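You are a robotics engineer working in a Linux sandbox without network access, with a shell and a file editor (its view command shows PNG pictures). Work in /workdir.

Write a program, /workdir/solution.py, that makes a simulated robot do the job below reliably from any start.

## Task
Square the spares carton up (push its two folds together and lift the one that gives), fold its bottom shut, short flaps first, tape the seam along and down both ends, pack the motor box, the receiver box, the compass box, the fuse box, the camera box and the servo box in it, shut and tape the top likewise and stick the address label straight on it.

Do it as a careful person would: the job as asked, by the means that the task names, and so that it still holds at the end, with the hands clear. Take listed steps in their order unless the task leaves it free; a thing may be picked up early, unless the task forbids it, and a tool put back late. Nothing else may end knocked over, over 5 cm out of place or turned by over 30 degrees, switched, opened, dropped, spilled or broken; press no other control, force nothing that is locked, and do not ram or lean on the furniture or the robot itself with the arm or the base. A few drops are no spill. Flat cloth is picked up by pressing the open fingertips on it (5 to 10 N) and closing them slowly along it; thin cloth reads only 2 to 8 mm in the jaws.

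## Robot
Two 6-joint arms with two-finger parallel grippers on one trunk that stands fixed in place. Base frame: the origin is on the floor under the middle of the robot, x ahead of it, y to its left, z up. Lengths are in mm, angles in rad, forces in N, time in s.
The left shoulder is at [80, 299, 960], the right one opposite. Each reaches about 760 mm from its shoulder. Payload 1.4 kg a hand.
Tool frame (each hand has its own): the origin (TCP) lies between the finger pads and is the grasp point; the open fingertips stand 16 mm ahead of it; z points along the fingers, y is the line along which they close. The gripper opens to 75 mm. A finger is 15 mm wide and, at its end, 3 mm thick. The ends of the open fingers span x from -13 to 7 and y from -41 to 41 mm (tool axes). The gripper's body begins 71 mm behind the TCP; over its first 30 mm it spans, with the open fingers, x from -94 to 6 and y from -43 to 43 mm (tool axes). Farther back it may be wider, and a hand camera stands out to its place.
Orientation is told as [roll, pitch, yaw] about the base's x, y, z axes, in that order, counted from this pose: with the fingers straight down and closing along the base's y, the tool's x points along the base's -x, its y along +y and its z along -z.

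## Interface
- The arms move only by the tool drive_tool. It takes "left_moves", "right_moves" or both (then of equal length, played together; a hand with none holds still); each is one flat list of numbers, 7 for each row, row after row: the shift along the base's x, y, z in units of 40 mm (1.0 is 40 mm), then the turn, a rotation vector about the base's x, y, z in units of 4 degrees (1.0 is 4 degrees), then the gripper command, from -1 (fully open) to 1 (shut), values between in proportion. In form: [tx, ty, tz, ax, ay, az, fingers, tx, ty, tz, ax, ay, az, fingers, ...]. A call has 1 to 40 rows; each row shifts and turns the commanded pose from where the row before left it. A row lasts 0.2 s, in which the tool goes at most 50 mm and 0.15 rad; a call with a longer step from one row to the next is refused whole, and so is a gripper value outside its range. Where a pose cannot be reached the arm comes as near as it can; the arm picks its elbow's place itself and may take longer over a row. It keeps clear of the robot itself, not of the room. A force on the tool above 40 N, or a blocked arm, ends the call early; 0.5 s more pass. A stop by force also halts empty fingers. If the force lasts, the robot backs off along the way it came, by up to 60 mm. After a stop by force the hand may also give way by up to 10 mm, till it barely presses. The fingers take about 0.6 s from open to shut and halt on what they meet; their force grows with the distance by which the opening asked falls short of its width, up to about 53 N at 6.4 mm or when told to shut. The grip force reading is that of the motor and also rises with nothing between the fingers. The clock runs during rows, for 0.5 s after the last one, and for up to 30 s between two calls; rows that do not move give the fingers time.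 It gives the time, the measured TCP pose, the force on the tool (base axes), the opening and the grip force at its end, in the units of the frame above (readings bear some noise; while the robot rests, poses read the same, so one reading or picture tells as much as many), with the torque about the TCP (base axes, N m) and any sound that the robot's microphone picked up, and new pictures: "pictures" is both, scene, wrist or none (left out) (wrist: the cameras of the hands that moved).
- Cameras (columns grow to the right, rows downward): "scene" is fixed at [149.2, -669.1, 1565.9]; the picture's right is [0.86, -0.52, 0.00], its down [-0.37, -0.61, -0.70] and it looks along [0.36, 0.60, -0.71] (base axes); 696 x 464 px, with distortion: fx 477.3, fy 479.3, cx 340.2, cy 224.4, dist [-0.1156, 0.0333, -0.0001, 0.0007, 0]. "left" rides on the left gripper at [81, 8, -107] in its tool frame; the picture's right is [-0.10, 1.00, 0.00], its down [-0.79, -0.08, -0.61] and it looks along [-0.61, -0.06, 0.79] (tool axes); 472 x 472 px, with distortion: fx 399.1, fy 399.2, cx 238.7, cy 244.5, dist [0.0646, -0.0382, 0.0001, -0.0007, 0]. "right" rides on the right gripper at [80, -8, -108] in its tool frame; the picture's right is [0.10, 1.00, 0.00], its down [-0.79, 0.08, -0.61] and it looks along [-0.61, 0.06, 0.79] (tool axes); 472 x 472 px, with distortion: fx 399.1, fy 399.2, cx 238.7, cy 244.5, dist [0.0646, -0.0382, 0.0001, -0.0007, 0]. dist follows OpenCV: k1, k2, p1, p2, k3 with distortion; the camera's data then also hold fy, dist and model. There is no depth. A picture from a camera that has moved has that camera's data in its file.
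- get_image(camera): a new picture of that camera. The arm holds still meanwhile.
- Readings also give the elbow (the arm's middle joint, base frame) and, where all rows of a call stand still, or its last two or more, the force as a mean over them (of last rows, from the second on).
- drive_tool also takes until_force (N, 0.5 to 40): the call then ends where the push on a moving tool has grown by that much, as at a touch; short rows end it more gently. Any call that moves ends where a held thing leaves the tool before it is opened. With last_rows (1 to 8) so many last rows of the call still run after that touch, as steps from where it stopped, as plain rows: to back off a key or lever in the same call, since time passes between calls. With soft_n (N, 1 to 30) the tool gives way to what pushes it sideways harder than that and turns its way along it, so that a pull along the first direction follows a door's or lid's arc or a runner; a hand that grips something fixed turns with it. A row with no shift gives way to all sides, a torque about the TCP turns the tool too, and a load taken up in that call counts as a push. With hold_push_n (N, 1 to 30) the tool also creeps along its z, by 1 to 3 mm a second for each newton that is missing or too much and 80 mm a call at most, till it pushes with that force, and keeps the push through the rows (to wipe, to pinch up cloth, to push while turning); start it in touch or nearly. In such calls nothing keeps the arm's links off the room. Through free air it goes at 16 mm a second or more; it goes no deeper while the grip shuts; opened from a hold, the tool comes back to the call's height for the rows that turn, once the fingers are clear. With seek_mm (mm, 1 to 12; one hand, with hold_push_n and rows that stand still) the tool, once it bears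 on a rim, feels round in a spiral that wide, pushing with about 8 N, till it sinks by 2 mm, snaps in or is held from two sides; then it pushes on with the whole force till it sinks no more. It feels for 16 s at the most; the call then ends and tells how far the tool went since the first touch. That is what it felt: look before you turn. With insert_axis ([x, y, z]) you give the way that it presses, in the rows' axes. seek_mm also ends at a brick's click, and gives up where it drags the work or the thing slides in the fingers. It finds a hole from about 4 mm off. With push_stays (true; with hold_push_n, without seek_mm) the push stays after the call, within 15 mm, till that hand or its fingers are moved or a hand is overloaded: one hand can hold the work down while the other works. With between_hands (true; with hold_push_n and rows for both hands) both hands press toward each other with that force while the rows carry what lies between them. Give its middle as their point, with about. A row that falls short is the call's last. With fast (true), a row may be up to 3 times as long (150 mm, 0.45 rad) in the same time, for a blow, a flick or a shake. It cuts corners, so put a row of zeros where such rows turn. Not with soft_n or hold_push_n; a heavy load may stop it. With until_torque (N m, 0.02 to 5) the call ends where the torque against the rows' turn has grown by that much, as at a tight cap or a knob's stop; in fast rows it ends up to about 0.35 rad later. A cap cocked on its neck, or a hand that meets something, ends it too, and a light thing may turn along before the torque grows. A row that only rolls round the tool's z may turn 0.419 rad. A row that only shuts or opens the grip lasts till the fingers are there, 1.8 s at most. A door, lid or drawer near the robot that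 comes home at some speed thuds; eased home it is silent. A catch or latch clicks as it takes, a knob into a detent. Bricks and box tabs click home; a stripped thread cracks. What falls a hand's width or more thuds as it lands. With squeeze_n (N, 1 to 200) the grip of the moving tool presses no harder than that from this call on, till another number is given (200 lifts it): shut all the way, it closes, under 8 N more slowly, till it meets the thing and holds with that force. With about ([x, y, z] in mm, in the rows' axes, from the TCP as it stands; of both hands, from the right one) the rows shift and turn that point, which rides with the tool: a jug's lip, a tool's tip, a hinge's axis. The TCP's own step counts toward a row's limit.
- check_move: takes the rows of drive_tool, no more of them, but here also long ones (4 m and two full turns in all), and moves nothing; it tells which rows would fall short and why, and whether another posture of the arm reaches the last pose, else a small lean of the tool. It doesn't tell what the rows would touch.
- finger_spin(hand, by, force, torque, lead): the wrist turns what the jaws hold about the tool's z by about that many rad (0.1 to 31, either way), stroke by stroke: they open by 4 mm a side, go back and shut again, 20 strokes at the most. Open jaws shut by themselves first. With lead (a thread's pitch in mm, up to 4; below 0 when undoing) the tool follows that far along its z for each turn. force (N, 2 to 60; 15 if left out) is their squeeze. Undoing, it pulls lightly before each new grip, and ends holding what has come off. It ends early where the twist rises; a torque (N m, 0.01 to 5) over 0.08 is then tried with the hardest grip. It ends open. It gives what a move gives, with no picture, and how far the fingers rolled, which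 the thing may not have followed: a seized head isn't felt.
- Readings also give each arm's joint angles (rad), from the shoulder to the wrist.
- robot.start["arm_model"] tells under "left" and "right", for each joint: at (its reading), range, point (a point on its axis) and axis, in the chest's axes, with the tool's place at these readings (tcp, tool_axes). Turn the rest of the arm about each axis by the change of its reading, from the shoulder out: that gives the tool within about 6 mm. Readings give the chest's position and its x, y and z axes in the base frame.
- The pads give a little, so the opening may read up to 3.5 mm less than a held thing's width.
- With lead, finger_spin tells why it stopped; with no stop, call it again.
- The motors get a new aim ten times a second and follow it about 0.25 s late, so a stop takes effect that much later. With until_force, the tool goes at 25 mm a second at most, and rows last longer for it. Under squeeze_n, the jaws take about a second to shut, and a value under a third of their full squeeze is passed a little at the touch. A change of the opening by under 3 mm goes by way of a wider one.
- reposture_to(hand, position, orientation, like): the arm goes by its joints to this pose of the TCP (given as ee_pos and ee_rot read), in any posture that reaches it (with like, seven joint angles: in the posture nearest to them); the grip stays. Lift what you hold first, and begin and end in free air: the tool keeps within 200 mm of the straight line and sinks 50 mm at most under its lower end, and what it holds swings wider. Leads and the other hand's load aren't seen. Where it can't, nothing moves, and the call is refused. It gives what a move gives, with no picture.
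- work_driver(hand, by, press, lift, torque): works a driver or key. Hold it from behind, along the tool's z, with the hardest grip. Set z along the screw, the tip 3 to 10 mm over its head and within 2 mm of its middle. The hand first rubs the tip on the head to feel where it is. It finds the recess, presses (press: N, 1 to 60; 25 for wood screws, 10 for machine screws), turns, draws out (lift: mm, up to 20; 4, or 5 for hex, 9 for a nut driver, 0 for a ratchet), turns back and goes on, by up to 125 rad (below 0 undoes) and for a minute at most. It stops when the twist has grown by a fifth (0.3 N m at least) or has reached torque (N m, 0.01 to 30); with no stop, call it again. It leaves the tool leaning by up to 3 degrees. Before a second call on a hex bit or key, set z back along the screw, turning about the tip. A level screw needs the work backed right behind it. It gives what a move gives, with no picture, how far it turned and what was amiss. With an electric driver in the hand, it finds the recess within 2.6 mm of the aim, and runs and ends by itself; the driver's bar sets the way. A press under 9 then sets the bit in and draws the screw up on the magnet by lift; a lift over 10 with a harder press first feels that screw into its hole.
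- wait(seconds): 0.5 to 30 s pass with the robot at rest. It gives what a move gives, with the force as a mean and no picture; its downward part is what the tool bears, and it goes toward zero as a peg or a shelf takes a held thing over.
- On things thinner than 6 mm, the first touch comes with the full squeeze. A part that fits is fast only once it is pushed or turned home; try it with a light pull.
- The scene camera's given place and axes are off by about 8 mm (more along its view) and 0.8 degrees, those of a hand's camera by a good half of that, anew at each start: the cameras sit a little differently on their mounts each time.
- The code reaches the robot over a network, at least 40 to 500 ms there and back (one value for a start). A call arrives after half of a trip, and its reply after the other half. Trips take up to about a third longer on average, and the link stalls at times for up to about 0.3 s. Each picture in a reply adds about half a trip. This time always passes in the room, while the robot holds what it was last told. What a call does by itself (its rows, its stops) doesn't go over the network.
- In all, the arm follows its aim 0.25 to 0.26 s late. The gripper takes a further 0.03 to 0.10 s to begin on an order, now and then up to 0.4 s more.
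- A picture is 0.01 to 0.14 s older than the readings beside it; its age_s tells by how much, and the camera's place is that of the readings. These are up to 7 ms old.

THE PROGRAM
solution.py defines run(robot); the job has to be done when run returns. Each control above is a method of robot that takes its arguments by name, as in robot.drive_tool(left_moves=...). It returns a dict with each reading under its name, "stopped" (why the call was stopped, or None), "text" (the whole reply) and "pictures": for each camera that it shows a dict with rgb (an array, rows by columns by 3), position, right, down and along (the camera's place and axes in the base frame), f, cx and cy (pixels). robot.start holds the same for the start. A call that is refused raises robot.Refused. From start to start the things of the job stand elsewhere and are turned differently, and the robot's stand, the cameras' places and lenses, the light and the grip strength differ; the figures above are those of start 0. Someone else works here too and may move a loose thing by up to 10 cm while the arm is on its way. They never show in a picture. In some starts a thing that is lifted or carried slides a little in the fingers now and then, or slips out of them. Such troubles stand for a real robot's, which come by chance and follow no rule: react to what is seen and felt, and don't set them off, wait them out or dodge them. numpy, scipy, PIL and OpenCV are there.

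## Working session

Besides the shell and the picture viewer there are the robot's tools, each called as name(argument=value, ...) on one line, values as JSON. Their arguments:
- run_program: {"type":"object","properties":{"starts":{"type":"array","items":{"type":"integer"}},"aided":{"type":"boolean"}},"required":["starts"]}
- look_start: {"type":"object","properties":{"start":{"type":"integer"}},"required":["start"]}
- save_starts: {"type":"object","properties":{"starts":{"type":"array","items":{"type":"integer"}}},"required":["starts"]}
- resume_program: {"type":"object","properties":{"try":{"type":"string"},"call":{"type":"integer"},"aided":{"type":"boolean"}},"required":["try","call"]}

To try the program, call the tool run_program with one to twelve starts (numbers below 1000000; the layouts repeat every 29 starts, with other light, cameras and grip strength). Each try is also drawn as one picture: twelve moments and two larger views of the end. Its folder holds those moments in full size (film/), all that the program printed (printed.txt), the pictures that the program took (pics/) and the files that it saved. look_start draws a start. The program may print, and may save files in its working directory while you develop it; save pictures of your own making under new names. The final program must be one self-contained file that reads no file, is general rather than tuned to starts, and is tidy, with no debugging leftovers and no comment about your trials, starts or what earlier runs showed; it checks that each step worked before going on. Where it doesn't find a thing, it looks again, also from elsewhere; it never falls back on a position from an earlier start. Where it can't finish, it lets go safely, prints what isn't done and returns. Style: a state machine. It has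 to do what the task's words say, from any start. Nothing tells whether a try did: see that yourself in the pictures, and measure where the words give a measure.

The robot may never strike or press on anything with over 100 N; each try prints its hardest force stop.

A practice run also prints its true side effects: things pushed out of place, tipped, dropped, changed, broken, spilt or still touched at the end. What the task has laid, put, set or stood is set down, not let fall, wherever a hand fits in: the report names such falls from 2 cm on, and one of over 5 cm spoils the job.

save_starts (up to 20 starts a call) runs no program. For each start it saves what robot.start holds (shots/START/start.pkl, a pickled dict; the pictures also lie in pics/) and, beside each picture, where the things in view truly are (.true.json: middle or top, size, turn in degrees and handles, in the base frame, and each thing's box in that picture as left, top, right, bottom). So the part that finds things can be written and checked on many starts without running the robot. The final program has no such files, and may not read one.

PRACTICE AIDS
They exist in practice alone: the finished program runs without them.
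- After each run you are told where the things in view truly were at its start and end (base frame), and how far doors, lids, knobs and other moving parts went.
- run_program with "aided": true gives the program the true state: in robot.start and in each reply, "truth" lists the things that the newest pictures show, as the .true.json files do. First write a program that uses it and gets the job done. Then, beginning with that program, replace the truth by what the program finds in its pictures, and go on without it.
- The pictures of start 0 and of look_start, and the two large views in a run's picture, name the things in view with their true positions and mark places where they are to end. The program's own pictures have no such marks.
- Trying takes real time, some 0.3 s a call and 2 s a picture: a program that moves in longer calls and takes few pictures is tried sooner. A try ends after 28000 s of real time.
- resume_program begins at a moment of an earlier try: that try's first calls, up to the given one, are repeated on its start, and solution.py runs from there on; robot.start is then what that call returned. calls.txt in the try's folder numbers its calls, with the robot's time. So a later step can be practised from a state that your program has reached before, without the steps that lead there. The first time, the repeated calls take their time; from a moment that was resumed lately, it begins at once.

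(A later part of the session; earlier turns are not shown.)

run_program(starts=[145,147,148,150,152,155,157,158,159,172])

```text
start 145: the program ran to its end; ended at 405 s after 221 calls; force stops 0; side effects: none; picture: runs/062_start145/film.png
truly, at the start (base frame, mm): spares carton middle [465.0, 122.0, 742.0], turned -81.0 degrees; motor box middle [559.0, 411.0, 759.0], turned -7.0 degrees; spares carton inside top [421.0, 115.0, 823.0], turned -81.0 degrees; receiver box middle [473.0, 306.0, 752.0], turned -152.0 degrees; compass box middle [708.0, 99.0, 754.0], turned 151.0 degrees; fuse box middle [570.0, 327.0, 753.0], turned 9.0 degrees; camera box middle [689.0, 471.0, 758.0], turned 60.0 degrees; servo box middle [639.0, 235.0, 754.0], turned -5.0 degrees; address label middle [529.0, -457.0, 815.0], turned -121.0 degrees; spares carton back bottom flap middle [401.0, -51.0, 751.0], turned to 0.0 degrees (shut 90.0, open 0.0); spares carton right bottom flap middle [410.0, -80.0, 745.0], turned to -0.0 degrees (shut 90.0, open 0.0); spares carton front bottom flap middle [375.0, 107.0, 742.0], turned to 0.0 degrees (shut 90.0, open 0.0); spares carton left bottom flap middle [374.0, 137.0, 748.0], turned to 0.0 degrees (shut 90.0, open 0.0); spares carton back wall middle [491.0, -36.0, 751.0], turned to 178.0 degrees (shut 90.0, open 0.0); spares carton left wall middle [460.0, 152.0, 748.0], turned to 2.0 degrees (shut 90.0, open 0.0); spares carton back top flap middle [582.0, -21.0, 751.0], turned to 0.0 degrees (shut 90.0, open 0.0)
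truly, at the end (base frame, mm): spares carton middle [459.0, -67.0, 871.0], turned -7.0 degrees; motor box middle [559.0, 411.0, 759.0], turned -7.0 degrees; receiver box middle [536.0, 525.0, 752.0], turned -50.0 degrees; compass box middle [478.0, 323.0, 754.0], turned 124.0 degrees; fuse box middle [570.0, 327.0, 753.0], turned 9.0 degrees; camera box middle [689.0, 471.0, 758.0], turned 60.0 degrees; servo box middle [430.0, 531.0, 754.0], turned -15.0 degrees; address label middle [529.0, -457.0, 815.0], turned -121.0 degrees; red tape gun middle [406.0, -439.0, 769.0], turned 60.0 degrees; label feeder middle [551.0, -470.0, 777.0], turned -121.0 degrees; spares carton front bottom flap middle [459.0, -66.0, 963.0], turned to 0.6 degrees (shut 90.0, open 0.0); spares carton left bottom flap middle [391.0, 17.0, 959.0], turned to 0.1 degrees (shut 90.0, open 0.0); spares carton left wall middle [391.0, 17.0, 871.0], turned to 65.0 degrees (shut 90.0, open 0.0); spares carton back bottom flap middle [544.0, 73.0, 963.0], turned to 0.0 degrees (shut 90.0, open 0.0); spares carton front top flap middle [459.0, -67.0, 780.0], turned to 0.3 degrees (shut 90.0, open 0.0); spares carton back wall middle [544.0, 73.0, 871.0], turned to 115.0 degrees (shut 90.0, open 0.0)
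truly, parts that move: spares carton back bottom flap turns from 90 (shut) to 0 (open) degrees: 0 at the start, 0 to 0 on the way, 0 at the end; spares carton right bottom flap turns from 90 (shut) to 0 (open) degrees: -0 at the start, -0 to 0.2 on the way, 0.2 at the end; spares carton front bottom flap turns from 90 (shut) to 0 (open) degrees: 0 at the start, 0 to 0.7 on the way, 0.6 at the end; spares carton left bottom flap turns from 90 (shut) to 0 (open) degrees: 0 at the start, 0 to 0.1 on the way, 0.1 at the end; spares carton back wall turns from 90 (shut) to 0 (open) degrees: 178 at the start, 45 to 178 on the way, 115 at the end; spares carton left wall turns from 90 (shut) to 0 (open) degrees: 2 at the start, 2 to 135 on the way, 65 at the end; spares carton back top flap turns from 90 (shut) to 0 (open) degrees: 0 at the start, 0 to 0.3 on the way, 0.3 at the end; spares carton left top flap turns from 90 (shut) to 0 (open) degrees: 0 at the start, 0 to 0 on the way, 0 at the end
fold_short_flaps: the carton is not between the fingertips
fold_short_flaps: a place is out of reach of the right arm
fold_short_flaps: a place is out of reach of the right arm
fold_short_flaps: a place is out of reach of the right arm
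fold_short_flaps: a place is out of reach of the right arm
Not done: fold short flaps (at the bottom of the carton) and all that follows it.

start 147: the program ran to its end; ended at 439 s after 231 calls; force stops 0; side effects: none; picture: runs/062_start147/film.png
truly, at the start (base frame, mm): spares carton middle [505.0, 74.0, 742.0], turned -84.0 degrees; motor box middle [395.0, 270.0, 759.0], turned 100.0 degrees; spares carton inside top [461.0, 70.0, 823.0], turned -84.0 degrees; receiver box middle [543.0, 374.0, 752.0], turned -1.0 degrees; compass box middle [474.0, 282.0, 754.0], turned 163.0 degrees; fuse box middle [568.0, 254.0, 753.0], turned 117.0 degrees; camera box middle [663.0, 248.0, 758.0], turned -13.0 degrees; servo box middle [673.0, 369.0, 754.0], turned 74.0 degrees; address label middle [626.0, -447.0, 815.0], turned -93.0 degrees; spares carton back bottom flap middle [431.0, -94.0, 751.0], turned to 0.0 degrees (shut 90.0, open 0.0); spares carton front bottom flap middle [414.0, 65.0, 742.0], turned to 0.0 degrees (shut 90.0, open 0.0); spares carton left bottom flap middle [415.0, 95.0, 748.0], turned to 0.0 degrees (shut 90.0, open 0.0); spares carton right bottom flap middle [438.0, -124.0, 745.0], turned to -0.0 degrees (shut 90.0, open 0.0); spares carton left wall middle [502.0, 104.0, 748.0], turned to 2.0 degrees (shut 90.0, open 0.0); spares carton back wall middle [522.0, -85.0, 751.0], turned to 178.0 degrees (shut 90.0, open 0.0); spares carton left top flap middle [589.0, 113.0, 748.0], turned to 0.0 degrees (shut 90.0, open 0.0)
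truly, at the end (base frame, mm): spares carton middle [477.0, -55.0, 871.0], turned -13.0 degrees; motor box middle [530.0, 527.0, 759.0], turned 3.0 degrees; compass box middle [395.0, 523.0, 754.0], turned 44.0 degrees; fuse box middle [490.0, 449.0, 753.0], turned -143.0 degrees; camera box middle [454.0, 320.0, 758.0], turned -71.0 degrees; address label middle [626.0, -447.0, 815.0], turned -93.0 degrees; red tape gun middle [426.0, -427.0, 769.0], turned 50.0 degrees; spares carton left bottom flap middle [414.0, 39.0, 959.0], turned to 0.1 degrees (shut 90.0, open 0.0); spares carton front bottom flap middle [477.0, -55.0, 963.0], turned to 0.1 degrees (shut 90.0, open 0.0); spares carton left wall middle [414.0, 39.0, 871.0], turned to 68.9 degrees (shut 90.0, open 0.0); spares carton back bottom flap middle [568.0, 81.0, 963.0], turned to -0.0 degrees (shut 90.0, open 0.0); label feeder middle [652.0, -448.0, 777.0], turned -93.0 degrees; spares carton left top flap middle [414.0, 39.0, 784.0], turned to 0.1 degrees (shut 90.0, open 0.0)
truly, parts that move: spares carton back bottom flap turns from 90 (shut) to 0 (open) degrees: 0 at the start, 0 to 0 on the way, -0 at the end; spares carton front bottom flap turns from 90 (shut) to 0 (open) degrees: 0 at the start, 0 to 0.1 on the way, 0.1 at the end; spares carton left bottom flap turns from 90 (shut) to 0 (open) degrees: 0 at the start, 0 to 0.1 on the way, 0.1 at the end; spares carton right bottom flap turns from 90 (shut) to 0 (open) degrees: -0 at the start, -0 to 0.2 on the way, 0.2 at the end; spares carton left wall turns from 90 (shut) to 0 (open) degrees: 2 at the start, 2 to 135 on the way, 68.9 at the end; spares carton back wall turns from 90 (shut) to 0 (open) degrees: 178 at the start, 45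 to 178 on the way, 111.1 at the end; spares carton left top flap turns from 90 (shut) to 0 (open) degrees: 0 at the start, 0 to 0.1 on the way, 0.1 at the end; spares carton front top flap turns from 90 (shut) to 0 (open) degrees: 0 at the start, 0 to 0.3 on the way, 0.2 at the end
fold_short_flaps: the carton is not between the fingertips
fold_short_flaps: a place is out of reach of the right arm
fold_short_flaps: a place is out of reach of the right arm
fold_short_flaps: a place is out of reach of the right arm
fold_short_flaps: a place is out of reach of the right arm
Not done: fold short flaps (at the bottom of the carton) and all that follows it.

start 148: the program ran to its end; ended at 1434 s after 707 calls; force stops 0; side effects: none; picture: runs/062_start148/film.png
truly, at the start (base frame, mm): spares carton middle [400.0, 88.0, 742.0], turned -118.0 degrees; motor box middle [319.0, 294.0, 759.0], turned 159.0 degrees; spares carton inside top [360.0, 109.0, 823.0], turned -118.0 degrees; receiver box middle [482.0, 379.0, 752.0], turned -132.0 degrees; compass box middle [305.0, 372.0, 754.0], turned 175.0 degrees; fuse box middle [567.0, 317.0, 753.0], turned 10.0 degrees; camera box middle [324.0, 502.0, 758.0], turned -67.0 degrees; servo box middle [565.0, 213.0, 754.0], turned 94.0 degrees; address label middle [446.0, -441.0, 815.0], turned -119.0 degrees; spares carton back bottom flap middle [244.0, -11.0, 751.0], turned to 0.0 degrees (shut 90.0, open 0.0); spares carton back wall middle [325.0, -53.0, 751.0], turned to 178.0 degrees (shut 90.0, open 0.0); spares carton front bottom flap middle [319.0, 131.0, 742.0], turned to 0.0 degrees (shut 90.0, open 0.0); spares carton back top flap middle [406.0, -96.0, 751.0], turned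 to 0.0 degrees (shut 90.0, open 0.0); spares carton left bottom flap middle [336.0, 156.0, 748.0], turned to 0.0 degrees (shut 90.0, open 0.0); spares carton left wall middle [414.0, 115.0, 748.0], turned to 2.0 degrees (shut 90.0, open 0.0); spares carton front top flap middle [481.0, 46.0, 742.0], turned to 0.0 degrees (shut 90.0, open 0.0)
truly, at the end (base frame, mm): spares carton middle [527.0, 63.0, 792.0], turned -77.0 degrees; address label middle [423.0, 20.0, 845.0], turned 13.0 degrees; label feeder middle [468.0, -454.0, 777.0], turned -119.0 degrees; red tape gun middle [401.0, -271.0, 769.0], turned 10.0 degrees; spares carton left wall middle [423.0, 150.0, 792.0], turned to 87.7 degrees (shut 90.0, open 0.0); spares carton back top flap middle [409.0, 29.0, 843.0], turned to 90.2 degrees (shut 90.0, open 0.0); spares carton front top flap middle [488.0, 54.0, 843.0], turned to 90.3 degrees (shut 90.0, open 0.0); spares carton back wall middle [370.0, 20.0, 792.0], turned to 92.3 degrees (shut 90.0, open 0.0); spares carton right wall middle [474.0, -68.0, 792.0], turned to 87.7 degrees (shut 90.0, open 0.0)
truly, parts that move: spares carton back bottom flap turns from 90 (shut) to 0 (open) degrees: 0 at the start, 0 to 90.4 on the way, 90 at the end; spares carton back wall turns from 90 (shut) to 0 (open) degrees: 178 at the start, 45 to 178 on the way, 92.3 at the end; spares carton front bottom flap turns from 90 (shut) to 0 (open) degrees: 0 at the start, 0 to 90.4 on the way, 90 at the end; spares carton back top flap turns from 90 (shut) to 0 (open) degrees: 0 at the start, -0.3 to 90.4 on the way, 90.2 at the end; spares carton left bottom flap turns from 90 (shut) to 0 (open) degrees: 0 at the start, 0 to 172 on the way, 89.7 at the end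; spares carton left wall turns from 90 (shut) to 0 (open) degrees: 2 at the start, 2 to 135 on the way, 87.7 at the end; spares carton front top flap turns from 90 (shut) to 0 (open) degrees: 0 at the start, 0 to 90.4 on the way, 90.3 at the end; spares carton left top flap turns from 90 (shut) to 0 (open) degrees: 0 at the start, -113.2 to 172 on the way, 94.6 at the end
tape_seam: the tape does not stick
tape_seam: the tape has torn

start 150: the program ran to its end; ended at 1219 s after 579 calls; force stops 0; side effects: none; picture: runs/062_start150/film.png
truly, at the start (base frame, mm): spares carton middle [508.0, 184.0, 742.0], turned -69.0 degrees; motor box middle [440.0, 417.0, 759.0], turned 20.0 degrees; spares carton inside top [466.0, 168.0, 823.0], turned -69.0 degrees; receiver box middle [357.0, 441.0, 752.0], turned 153.0 degrees; compass box middle [430.0, 595.0, 754.0], turned 177.0 degrees; fuse box middle [688.0, 295.0, 753.0], turned -27.0 degrees; camera box middle [558.0, 428.0, 758.0], turned 86.0 degrees; servo box middle [659.0, 418.0, 754.0], turned 55.0 degrees; address label middle [649.0, -413.0, 815.0], turned -73.0 degrees; spares carton back bottom flap middle [479.0, 2.0, 751.0], turned to 0.0 degrees (shut 90.0, open 0.0); spares carton front bottom flap middle [422.0, 151.0, 742.0], turned to 0.0 degrees (shut 90.0, open 0.0); spares carton left bottom flap middle [415.0, 181.0, 748.0], turned to 0.0 degrees (shut 90.0, open 0.0); spares carton right bottom flap middle [494.0, -25.0, 745.0], turned to -0.0 degrees (shut 90.0, open 0.0); spares carton left wall middle [497.0, 212.0, 748.0], turned to 2.0 degrees (shut 90.0, open 0.0); spares carton back wall middle [565.0, 34.0, 751.0], turned to 178.0 degrees (shut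 90.0, open 0.0); red tape gun middle [502.0, -221.0, 769.0], turned 10.0 degrees
truly, at the end (base frame, mm): spares carton middle [535.0, 19.0, 792.0], turned -98.0 degrees; address label middle [422.0, 16.0, 845.0], turned -9.0 degrees; spares carton left wall middle [469.0, 139.0, 792.0], turned to 87.7 degrees (shut 90.0, open 0.0); spares carton left top flap middle [465.0, 98.0, 836.0], turned to 94.9 degrees (shut 90.0, open 0.0); red tape gun middle [502.0, -220.0, 769.0], turned 10.0 degrees; spares carton right wall middle [437.0, -83.0, 792.0], turned to 87.7 degrees (shut 90.0, open 0.0); spares carton back top flap middle [412.0, 31.0, 843.0], turned to 90.2 degrees (shut 90.0, open 0.0); spares carton back wall middle [372.0, 36.0, 792.0], turned to 92.3 degrees (shut 90.0, open 0.0); spares carton right top flap middle [442.0, -43.0, 835.0], turned to 95.7 degrees (shut 90.0, open 0.0)
truly, parts that move: spares carton back bottom flap turns from 90 (shut) to 0 (open) degrees: 0 at the start, -0.7 to 90.4 on the way, 90 at the end; spares carton front bottom flap turns from 90 (shut) to 0 (open) degrees: 0 at the start, -1.5 to 90.5 on the way, 90 at the end; spares carton left bottom flap turns from 90 (shut) to 0 (open) degrees: 0 at the start, 0 to 172 on the way, 89.7 at the end; spares carton right bottom flap turns from 90 (shut) to 0 (open) degrees: -0 at the start, -0 to 172 on the way, 89.7 at the end; spares carton left wall turns from 90 (shut) to 0 (open) degrees: 2 at the start, 2 to 135 on the way, 87.7 at the end; spares carton back wall turns from 90 (shut) to 0 (open) degrees: 178 at the start, 45 to 178 on the way, 92.3 at the end; spares carton left top flap turns from 90 (shut) to 0 (open) degrees: 0 at the start, -112.5 to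 172 on the way, 94.9 at the end; spares carton front top flap turns from 90 (shut) to 0 (open) degrees: 0 at the start, 0 to 90.4 on the way, 90.3 at the end

start 152: the program ran to its end; ended at 1192 s after 655 calls; force stops 1, the hardest at 40 N; side effects: none; picture: runs/062_start152/film.png
truly, at the start (base frame, mm): spares carton middle [299.0, 133.0, 742.0], turned -73.0 degrees; motor box middle [476.0, 552.0, 759.0], turned -139.0 degrees; spares carton inside top [257.0, 121.0, 823.0], turned -73.0 degrees; receiver box middle [349.0, 452.0, 752.0], turned 129.0 degrees; compass box middle [554.0, 183.0, 754.0], turned 64.0 degrees; fuse box middle [513.0, 315.0, 753.0], turned -93.0 degrees; camera box middle [559.0, -8.0, 758.0], turned -17.0 degrees; servo box middle [374.0, 373.0, 754.0], turned -8.0 degrees; address label middle [477.0, -415.0, 815.0], turned -61.0 degrees; spares carton back bottom flap middle [258.0, -46.0, 751.0], turned to 0.0 degrees (shut 90.0, open 0.0); spares carton back wall middle [345.0, -20.0, 751.0], turned to 178.0 degrees (shut 90.0, open 0.0); spares carton front bottom flap middle [212.0, 107.0, 742.0], turned to 0.0 degrees (shut 90.0, open 0.0); spares carton left bottom flap middle [207.0, 137.0, 748.0], turned to 0.0 degrees (shut 90.0, open 0.0); spares carton back top flap middle [433.0, 6.0, 751.0], turned to 0.0 degrees (shut 90.0, open 0.0); spares carton left wall middle [291.0, 162.0, 748.0], turned to 2.0 degrees (shut 90.0, open 0.0); spares carton front top flap middle [387.0, 160.0, 742.0], turned to 0.0 degrees (shut 90.0, open 0.0)
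truly, at the end (base frame, mm): spares carton middle [542.0, 29.0, 792.0], turned -94.0 degrees; address label middle [425.0, 20.0, 845.0], turned -4.0 degrees; label feeder middle [499.0, -402.0, 777.0], turned -61.0 degrees; red tape gun middle [404.0, -220.0, 769.0], turned 10.0 degrees; spares carton left wall middle [468.0, 144.0, 792.0], turned to 87.7 degrees (shut 90.0, open 0.0); spares carton left top flap middle [467.0, 103.0, 836.0], turned to 94.2 degrees (shut 90.0, open 0.0); spares carton right wall middle [451.0, -79.0, 792.0], turned to 87.7 degrees (shut 90.0, open 0.0); spares carton back top flap middle [419.0, 32.0, 843.0], turned to 90.2 degrees (shut 90.0, open 0.0); spares carton right top flap middle [453.0, -39.0, 837.0], turned to 93.5 degrees (shut 90.0, open 0.0); spares carton back wall middle [378.0, 35.0, 792.0], turned to 92.3 degrees (shut 90.0, open 0.0)
truly, parts that move: spares carton back bottom flap turns from 90 (shut) to 0 (open) degrees: 0 at the start, 0 to 90.4 on the way, 90 at the end; spares carton back wall turns from 90 (shut) to 0 (open) degrees: 178 at the start, 45 to 178 on the way, 92.3 at the end; spares carton front bottom flap turns from 90 (shut) to 0 (open) degrees: 0 at the start, 0 to 90.4 on the way, 90 at the end; spares carton left bottom flap turns from 90 (shut) to 0 (open) degrees: 0 at the start, 0 to 172 on the way, 89.8 at the end; spares carton back top flap turns from 90 (shut) to 0 (open) degrees: 0 at the start, 0 to 90.4 on the way, 90.2 at the end; spares carton left wall turns from 90 (shut) to 0 (open) degrees: 2 at the start, 2 to 135 on the way, 87.7 at the end; spares carton front top flap turns from 90 (shut) to 0 (open) degrees: 0 at the start, -2.1 to 90.4 on the way, 90.3 at the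 end; spares carton left top flap turns from 90 (shut) to 0 (open) degrees: 0 at the start, -114.7 to 172 on the way, 94.2 at the end
survey: not found: carton
survey: not found: carton
survey: a place is out of reach of the left arm
open_carton: a move ended early: stopped in row 3 (left hand): the force on the tool passed its limit at 40 N (the readings are from after the stop); the commanded pose is now the measured one

start 155: the program ran to its end; ended at 1154 s after 556 calls; force stops 0; side effects: none; picture: runs/062_start155/film.png
truly, at the start (base frame, mm): spares carton middle [454.0, 188.0, 742.0], turned -99.0 degrees; motor box middle [496.0, 417.0, 759.0], turned 139.0 degrees; spares carton inside top [410.0, 194.0, 823.0], turned -99.0 degrees; receiver box middle [373.0, 515.0, 752.0], turned -72.0 degrees; compass box middle [631.0, 140.0, 754.0], turned 4.0 degrees; fuse box middle [616.0, 417.0, 753.0], turned -108.0 degrees; camera box middle [294.0, 386.0, 758.0], turned 146.0 degrees; servo box middle [489.0, 516.0, 754.0], turned 79.0 degrees; address label middle [543.0, -393.0, 815.0], turned -88.0 degrees; spares carton back bottom flap middle [339.0, 43.0, 751.0], turned to 0.0 degrees (shut 90.0, open 0.0); spares carton right bottom flap middle [339.0, 13.0, 745.0], turned to -0.0 degrees (shut 90.0, open 0.0); spares carton back wall middle [430.0, 29.0, 751.0], turned to 178.0 degrees (shut 90.0, open 0.0); spares carton right wall middle [425.0, -1.0, 745.0], turned to 2.0 degrees (shut 90.0, open 0.0); spares carton left bottom flap middle [372.0, 230.0, 748.0], turned to 0.0 degrees (shut 90.0, open 0.0); spares carton front bottom flap middle [363.0, 201.0, 742.0], turned to 0.0 degrees (shut 90.0, open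 0.0); spares carton right top flap middle [512.0, -13.0, 745.0], turned to -0.0 degrees (shut 90.0, open 0.0)
truly, at the end (base frame, mm): spares carton middle [527.0, 16.0, 792.0], turned -105.0 degrees; address label middle [411.0, 26.0, 845.0], turned -15.0 degrees; red tape gun middle [448.0, -221.0, 769.0], turned 10.0 degrees; label feeder middle [569.0, -392.0, 777.0], turned -88.0 degrees; spares carton left wall middle [475.0, 142.0, 792.0], turned to 87.8 degrees (shut 90.0, open 0.0); spares carton left top flap middle [467.0, 102.0, 835.0], turned to 95.2 degrees (shut 90.0, open 0.0); spares carton right wall middle [418.0, -74.0, 792.0], turned to 87.8 degrees (shut 90.0, open 0.0); spares carton back top flap middle [406.0, 41.0, 843.0], turned to 90.2 degrees (shut 90.0, open 0.0); spares carton back wall middle [367.0, 52.0, 792.0], turned to 92.2 degrees (shut 90.0, open 0.0); spares carton right top flap middle [427.0, -35.0, 835.0], turned to 95.9 degrees (shut 90.0, open 0.0)
truly, parts that move: spares carton back bottom flap turns from 90 (shut) to 0 (open) degrees: 0 at the start, -0.4 to 90.5 on the way, 90 at the end; spares carton right bottom flap turns from 90 (shut) to 0 (open) degrees: -0 at the start, -0 to 172 on the way, 89.7 at the end; spares carton back wall turns from 90 (shut) to 0 (open) degrees: 178 at the start, 45 to 178 on the way, 92.2 at the end; spares carton right wall turns from 90 (shut) to 0 (open) degrees: 2 at the start, 2 to 135 on the way, 87.8 at the end; spares carton left bottom flap turns from 90 (shut) to 0 (open) degrees: 0 at the start, 0 to 172 on the way, 89.8 at the end; spares carton front bottom flap turns from 90 (shut) to 0 (open) degrees: 0 at the start, -1.5 to 90.4 on the way, 90 at the end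; spares carton right top flap turns from 90 (shut) to 0 (open) degrees: -0 at the start, -119.5 to 172 on the way, 95.9 at the end; spares carton left wall turns from 90 (shut) to 0 (open) degrees: 2 at the start, 2 to 135 on the way, 87.8 at the end

start 157: the program ran to its end; ended at 1307 s after 640 calls; force stops 0; side effects: none; picture: runs/062_start157/film.png
truly, at the start (base frame, mm): motor box middle [547.0, 406.0, 759.0], turned 29.0 degrees; spares carton inside top [470.0, 162.0, 823.0], turned -102.0 degrees; receiver box middle [464.0, 451.0, 752.0], turned -100.0 degrees; compass box middle [501.0, 323.0, 754.0], turned 129.0 degrees; fuse box middle [712.0, 104.0, 753.0], turned 113.0 degrees; camera box middle [700.0, 355.0, 758.0], turned -82.0 degrees; servo box middle [630.0, 488.0, 754.0], turned -67.0 degrees; address label middle [629.0, -458.0, 815.0], turned -110.0 degrees; spares carton back bottom flap middle [392.0, 15.0, 751.0], turned to 0.0 degrees (shut 90.0, open 0.0); spares carton right bottom flap middle [389.0, -15.0, 745.0], turned to -0.0 degrees (shut 90.0, open 0.0); spares carton back wall middle [481.0, -3.0, 751.0], turned to 178.0 degrees (shut 90.0, open 0.0); spares carton right wall middle [475.0, -33.0, 745.0], turned to 2.0 degrees (shut 90.0, open 0.0); spares carton front bottom flap middle [425.0, 172.0, 742.0], turned to 0.0 degrees (shut 90.0, open 0.0); spares carton left bottom flap middle [435.0, 201.0, 748.0], turned to 0.0 degrees (shut 90.0, open 0.0); spares carton right top flap middle [561.0, -51.0, 745.0], turned to -0.0 degrees (shut 90.0, open 0.0); spares carton back top flap middle [571.0, -22.0, 751.0], turned to 0.0 degrees (shut 90.0, open 0.0)
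truly, at the end (base frame, mm): spares carton middle [536.0, 29.0, 792.0], turned -92.0 degrees; address label middle [423.0, 13.0, 845.0], turned -3.0 degrees; spares carton left wall middle [458.0, 141.0, 792.0], turned to 87.9 degrees (shut 90.0, open 0.0); spares carton left top flap middle [458.0, 100.0, 836.0], turned to 94.4 degrees (shut 90.0, open 0.0); red tape gun middle [550.0, -273.0, 769.0], turned 10.0 degrees; spares carton right wall middle [450.0, -83.0, 792.0], turned to 87.9 degrees (shut 90.0, open 0.0); spares carton back top flap middle [413.0, 27.0, 843.0], turned to 90.3 degrees (shut 90.0, open 0.0); spares carton back wall middle [372.0, 29.0, 792.0], turned to 92.1 degrees (shut 90.0, open 0.0); spares carton right top flap middle [450.0, -42.0, 836.0], turned to 94.7 degrees (shut 90.0, open 0.0); label feeder middle [653.0, -467.0, 777.0], turned -110.0 degrees
truly, parts that move: spares carton back bottom flap turns from 90 (shut) to 0 (open) degrees: 0 at the start, 0 to 90.5 on the way, 90 at the end; spares carton right bottom flap turns from 90 (shut) to 0 (open) degrees: -0 at the start, -0 to 172 on the way, 89.7 at the end; spares carton back wall turns from 90 (shut) to 0 (open) degrees: 178 at the start, 45 to 178 on the way, 92.1 at the end; spares carton right wall turns from 90 (shut) to 0 (open) degrees: 2 at the start, 2 to 135 on the way, 87.9 at the end; spares carton front bottom flap turns from 90 (shut) to 0 (open) degrees: 0 at the start, 0 to 90.5 on the way, 90 at the end; spares carton left bottom flap turns from 90 (shut) to 0 (open) degrees: 0 at the start, 0 to 172 on the way, 89.7 at the end; spares carton right top flap turns from 90 (shut) to 0 (open) degrees: -0 at the start, -116.9 to 172 on the way, 94.7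 at the end; spares carton back top flap turns from 90 (shut) to 0 (open) degrees: 0 at the start, 0 to 90.5 on the way, 90.3 at the end
pack: the receiver box sits badly in the jaws

start 158: the program ran to its end; ended at 1260 s after 633 calls; force stops 0; side effects: none; picture: runs/062_start158/film.png
truly, at the start (base frame, mm): spares carton middle [388.0, 55.0, 742.0], turned -90.0 degrees; motor box middle [482.0, 271.0, 759.0], turned 174.0 degrees; spares carton inside top [343.0, 55.0, 823.0], turned -90.0 degrees; receiver box middle [401.0, 418.0, 752.0], turned 80.0 degrees; compass box middle [283.0, 333.0, 754.0], turned 94.0 degrees; fuse box middle [575.0, 170.0, 753.0], turned -13.0 degrees; camera box middle [575.0, 35.0, 758.0], turned -144.0 degrees; servo box middle [490.0, 413.0, 754.0], turned -67.0 degrees; spares carton back bottom flap middle [297.0, -105.0, 751.0], turned to 0.0 degrees (shut 90.0, open 0.0); spares carton front bottom flap middle [297.0, 55.0, 742.0], turned to 0.0 degrees (shut 90.0, open 0.0); spares carton left bottom flap middle [301.0, 85.0, 748.0], turned to 0.0 degrees (shut 90.0, open 0.0); spares carton back wall middle [388.0, -105.0, 751.0], turned to 178.0 degrees (shut 90.0, open 0.0); spares carton left wall middle [388.0, 85.0, 748.0], turned to 2.0 degrees (shut 90.0, open 0.0); spares carton back top flap middle [479.0, -105.0, 751.0], turned to 0.0 degrees (shut 90.0, open 0.0); spares carton front top flap middle [479.0, 55.0, 742.0], turned to 0.0 degrees (shut 90.0, open 0.0); spares carton left top flap middle [475.0, 85.0, 748.0], turned to 0.0 degrees (shut 90.0, open 0.0)
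truly, at the end (base frame, mm): spares carton middle [521.0, 21.0, 792.0], turned -104.0 degrees; address label middle [408.0, 30.0, 845.0], turned -14.0 degrees; red tape gun middle [400.0, -323.0, 769.0], turned 10.0 degrees; label feeder middle [499.0, -480.0, 777.0], turned -90.0 degrees; spares carton left wall middle [468.0, 146.0, 792.0], turned to 87.7 degrees (shut 90.0, open 0.0); spares carton left top flap middle [460.0, 106.0, 836.0], turned to 94.7 degrees (shut 90.0, open 0.0); spares carton back top flap middle [401.0, 44.0, 843.0], turned to 90.3 degrees (shut 90.0, open 0.0); spares carton back wall middle [361.0, 54.0, 792.0], turned to 92.3 degrees (shut 90.0, open 0.0); spares carton right wall middle [415.0, -71.0, 792.0], turned to 87.7 degrees (shut 90.0, open 0.0); spares carton right top flap middle [423.0, -32.0, 835.0], turned to 95.7 degrees (shut 90.0, open 0.0)
truly, parts that move: spares carton back bottom flap turns from 90 (shut) to 0 (open) degrees: 0 at the start, 0 to 90.5 on the way, 90 at the end; spares carton front bottom flap turns from 90 (shut) to 0 (open) degrees: 0 at the start, 0 to 90.4 on the way, 90 at the end; spares carton left bottom flap turns from 90 (shut) to 0 (open) degrees: 0 at the start, 0 to 172 on the way, 89.8 at the end; spares carton back wall turns from 90 (shut) to 0 (open) degrees: 178 at the start, 45 to 178 on the way, 92.3 at the end; spares carton left wall turns from 90 (shut) to 0 (open) degrees: 2 at the start, 2 to 135 on the way, 87.7 at the end; spares carton back top flap turns from 90 (shut) to 0 (open) degrees: 0 at the start, -0.4 to 90.5 on the way, 90.3 at the end; spares carton front top flap turns from 90 (shut) to 0 (open) degrees: 0 at the start, 0 to 90.4 on the way, 90.3 at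 the end; spares carton left top flap turns from 90 (shut) to 0 (open) degrees: 0 at the start, -113.3 to 172 on the way, 94.7 at the end
pack: the fuse is not squarely in the jaws
pack: no room to grip the fuse

start 159: the program ran to its end; ended at 1317 s after 591 calls; force stops 0; side effects: none; picture: runs/062_start159/film.png
truly, at the start (base frame, mm): spares carton middle [388.0, 82.0, 742.0], turned -100.0 degrees; motor box middle [289.0, 247.0, 759.0], turned 22.0 degrees; spares carton inside top [344.0, 89.0, 823.0], turned -100.0 degrees; receiver box middle [377.0, 482.0, 752.0], turned 98.0 degrees; compass box middle [436.0, 308.0, 754.0], turned -144.0 degrees; fuse box middle [344.0, 348.0, 753.0], turned 164.0 degrees; camera box middle [574.0, 257.0, 758.0], turned -140.0 degrees; servo box middle [486.0, 475.0, 754.0], turned -32.0 degrees; address label middle [432.0, -447.0, 815.0], turned -88.0 degrees; spares carton back bottom flap middle [271.0, -60.0, 751.0], turned to 0.0 degrees (shut 90.0, open 0.0); spares carton front bottom flap middle [298.0, 97.0, 742.0], turned to 0.0 degrees (shut 90.0, open 0.0); spares carton left bottom flap middle [307.0, 126.0, 748.0], turned to 0.0 degrees (shut 90.0, open 0.0); spares carton back wall middle [361.0, -76.0, 751.0], turned to 178.0 degrees (shut 90.0, open 0.0); spares carton left wall middle [393.0, 112.0, 748.0], turned to 2.0 degrees (shut 90.0, open 0.0); spares carton back top flap middle [451.0, -91.0, 751.0], turned to 0.0 degrees (shut 90.0, open 0.0); spares carton front top flap middle [478.0, 67.0, 742.0], turned to 0.0 degrees (shut 90.0, open 0.0)
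truly, at the end (base frame, mm): spares carton middle [517.0, 15.0, 792.0], turned -106.0 degrees; address label middle [406.0, 27.0, 845.0], turned -16.0 degrees; label feeder middle [457.0, -446.0, 777.0], turned -88.0 degrees; red tape gun middle [407.0, -273.0, 769.0], turned 9.0 degrees; spares carton left wall middle [467.0, 142.0, 792.0], turned to 87.7 degrees (shut 90.0, open 0.0); spares carton left top flap middle [458.0, 103.0, 835.0], turned to 95.4 degrees (shut 90.0, open 0.0); spares carton back top flap middle [397.0, 43.0, 843.0], turned to 90.2 degrees (shut 90.0, open 0.0); spares carton right wall middle [407.0, -73.0, 792.0], turned to 87.7 degrees (shut 90.0, open 0.0); spares carton back wall middle [358.0, 54.0, 792.0], turned to 92.3 degrees (shut 90.0, open 0.0); spares carton right top flap middle [416.0, -34.0, 836.0], turned to 94.2 degrees (shut 90.0, open 0.0)
truly, parts that move: spares carton back bottom flap turns from 90 (shut) to 0 (open) degrees: 0 at the start, -1.4 to 90.5 on the way, 90 at the end; spares carton front bottom flap turns from 90 (shut) to 0 (open) degrees: 0 at the start, -1.5 to 90.4 on the way, 90 at the end; spares carton left bottom flap turns from 90 (shut) to 0 (open) degrees: 0 at the start, 0 to 170.7 on the way, 89.7 at the end; spares carton back wall turns from 90 (shut) to 0 (open) degrees: 178 at the start, 45 to 178 on the way, 92.3 at the end; spares carton left wall turns from 90 (shut) to 0 (open) degrees: 2 at the start, 2 to 135 on the way, 87.7 at the end; spares carton back top flap turns from 90 (shut) to 0 (open) degrees: 0 at the start, 0 to 90.4 on the way, 90.2 at the end; spares carton front top flap turns from 90 (shut) to 0 (open) degrees: 0 at the start, -0.2 to 90.4 on the way, 90.3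 at the end; spares carton left top flap turns from 90 (shut) to 0 (open) degrees: 0 at the start, -114.1 to 172 on the way, 95.4 at the end

start 172: the program ran to its end; ended at 1074 s after 602 calls; force stops 0; side effects: none; picture: runs/062_start172/film.png
truly, at the start (base frame, mm): spares carton middle [467.0, 146.0, 742.0], turned -67.0 degrees; motor box middle [657.0, 297.0, 759.0], turned 73.0 degrees; spares carton inside top [426.0, 128.0, 823.0], turned -67.0 degrees; receiver box middle [471.0, 574.0, 752.0], turned -64.0 degrees; compass box middle [740.0, 381.0, 754.0], turned 3.0 degrees; fuse box middle [434.0, 389.0, 753.0], turned -83.0 degrees; camera box middle [568.0, 532.0, 758.0], turned -78.0 degrees; servo box middle [537.0, 355.0, 754.0], turned -1.0 degrees; address label middle [524.0, -401.0, 815.0], turned -78.0 degrees; spares carton front bottom flap middle [383.0, 110.0, 742.0], turned to 0.0 degrees (shut 90.0, open 0.0); spares carton left bottom flap middle [375.0, 139.0, 748.0], turned to 0.0 degrees (shut 90.0, open 0.0); spares carton back bottom flap middle [447.0, -37.0, 751.0], turned to 0.0 degrees (shut 90.0, open 0.0); spares carton right bottom flap middle [462.0, -63.0, 745.0], turned to -0.0 degrees (shut 90.0, open 0.0); spares carton left wall middle [455.0, 174.0, 748.0], turned to 2.0 degrees (shut 90.0, open 0.0); spares carton back wall middle [530.0, -1.0, 751.0], turned to 178.0 degrees (shut 90.0, open 0.0); spares carton left top flap middle [535.0, 208.0, 748.0], turned to 0.0 degrees (shut 90.0, open 0.0)
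truly, at the end (base frame, mm): spares carton middle [533.0, 31.0, 792.0], turned -96.0 degrees; address label middle [420.0, 23.0, 845.0], turned -6.0 degrees; label feeder middle [549.0, -395.0, 777.0], turned -78.0 degrees; spares carton left wall middle [462.0, 148.0, 792.0], turned to 88.1 degrees (shut 90.0, open 0.0); spares carton left top flap middle [459.0, 108.0, 836.0], turned to 94.2 degrees (shut 90.0, open 0.0); spares carton back top flap middle [410.0, 38.0, 843.0], turned to 90.3 degrees (shut 90.0, open 0.0); spares carton right wall middle [439.0, -74.0, 792.0], turned to 88.1 degrees (shut 90.0, open 0.0); red tape gun middle [552.0, -219.0, 769.0], turned 10.0 degrees; spares carton back wall middle [369.0, 43.0, 792.0], turned to 91.9 degrees (shut 90.0, open 0.0); spares carton right top flap middle [442.0, -34.0, 836.0], turned to 94.4 degrees (shut 90.0, open 0.0)
truly, parts that move: spares carton front bottom flap turns from 90 (shut) to 0 (open) degrees: 0 at the start, 0 to 90.5 on the way, 90.1 at the end; spares carton left bottom flap turns from 90 (shut) to 0 (open) degrees: 0 at the start, 0 to 172 on the way, 89.7 at the end; spares carton back bottom flap turns from 90 (shut) to 0 (open) degrees: 0 at the start, 0 to 90.4 on the way, 90 at the end; spares carton right bottom flap turns from 90 (shut) to 0 (open) degrees: -0 at the start, -0 to 172 on the way, 89.8 at the end; spares carton left wall turns from 90 (shut) to 0 (open) degrees: 2 at the start, 2 to 135 on the way, 88.1 at the end; spares carton back wall turns from 90 (shut) to 0 (open) degrees: 178 at the start, 45 to 178 on the way, 91.9 at the end; spares carton left top flap turns from 90 (shut) to 0 (open) degrees: 0 at the start, -112.8 to 172 on the way, 94.2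 at the end; spares carton front top flap turns from 90 (shut) to 0 (open) degrees: 0 at the start, 0 to 90.4 on the way, 90.3 at the end
pack: a move ended early: stopped in row 5 (left hand): the held thing left the tool; the commanded pose is now the measured one
```

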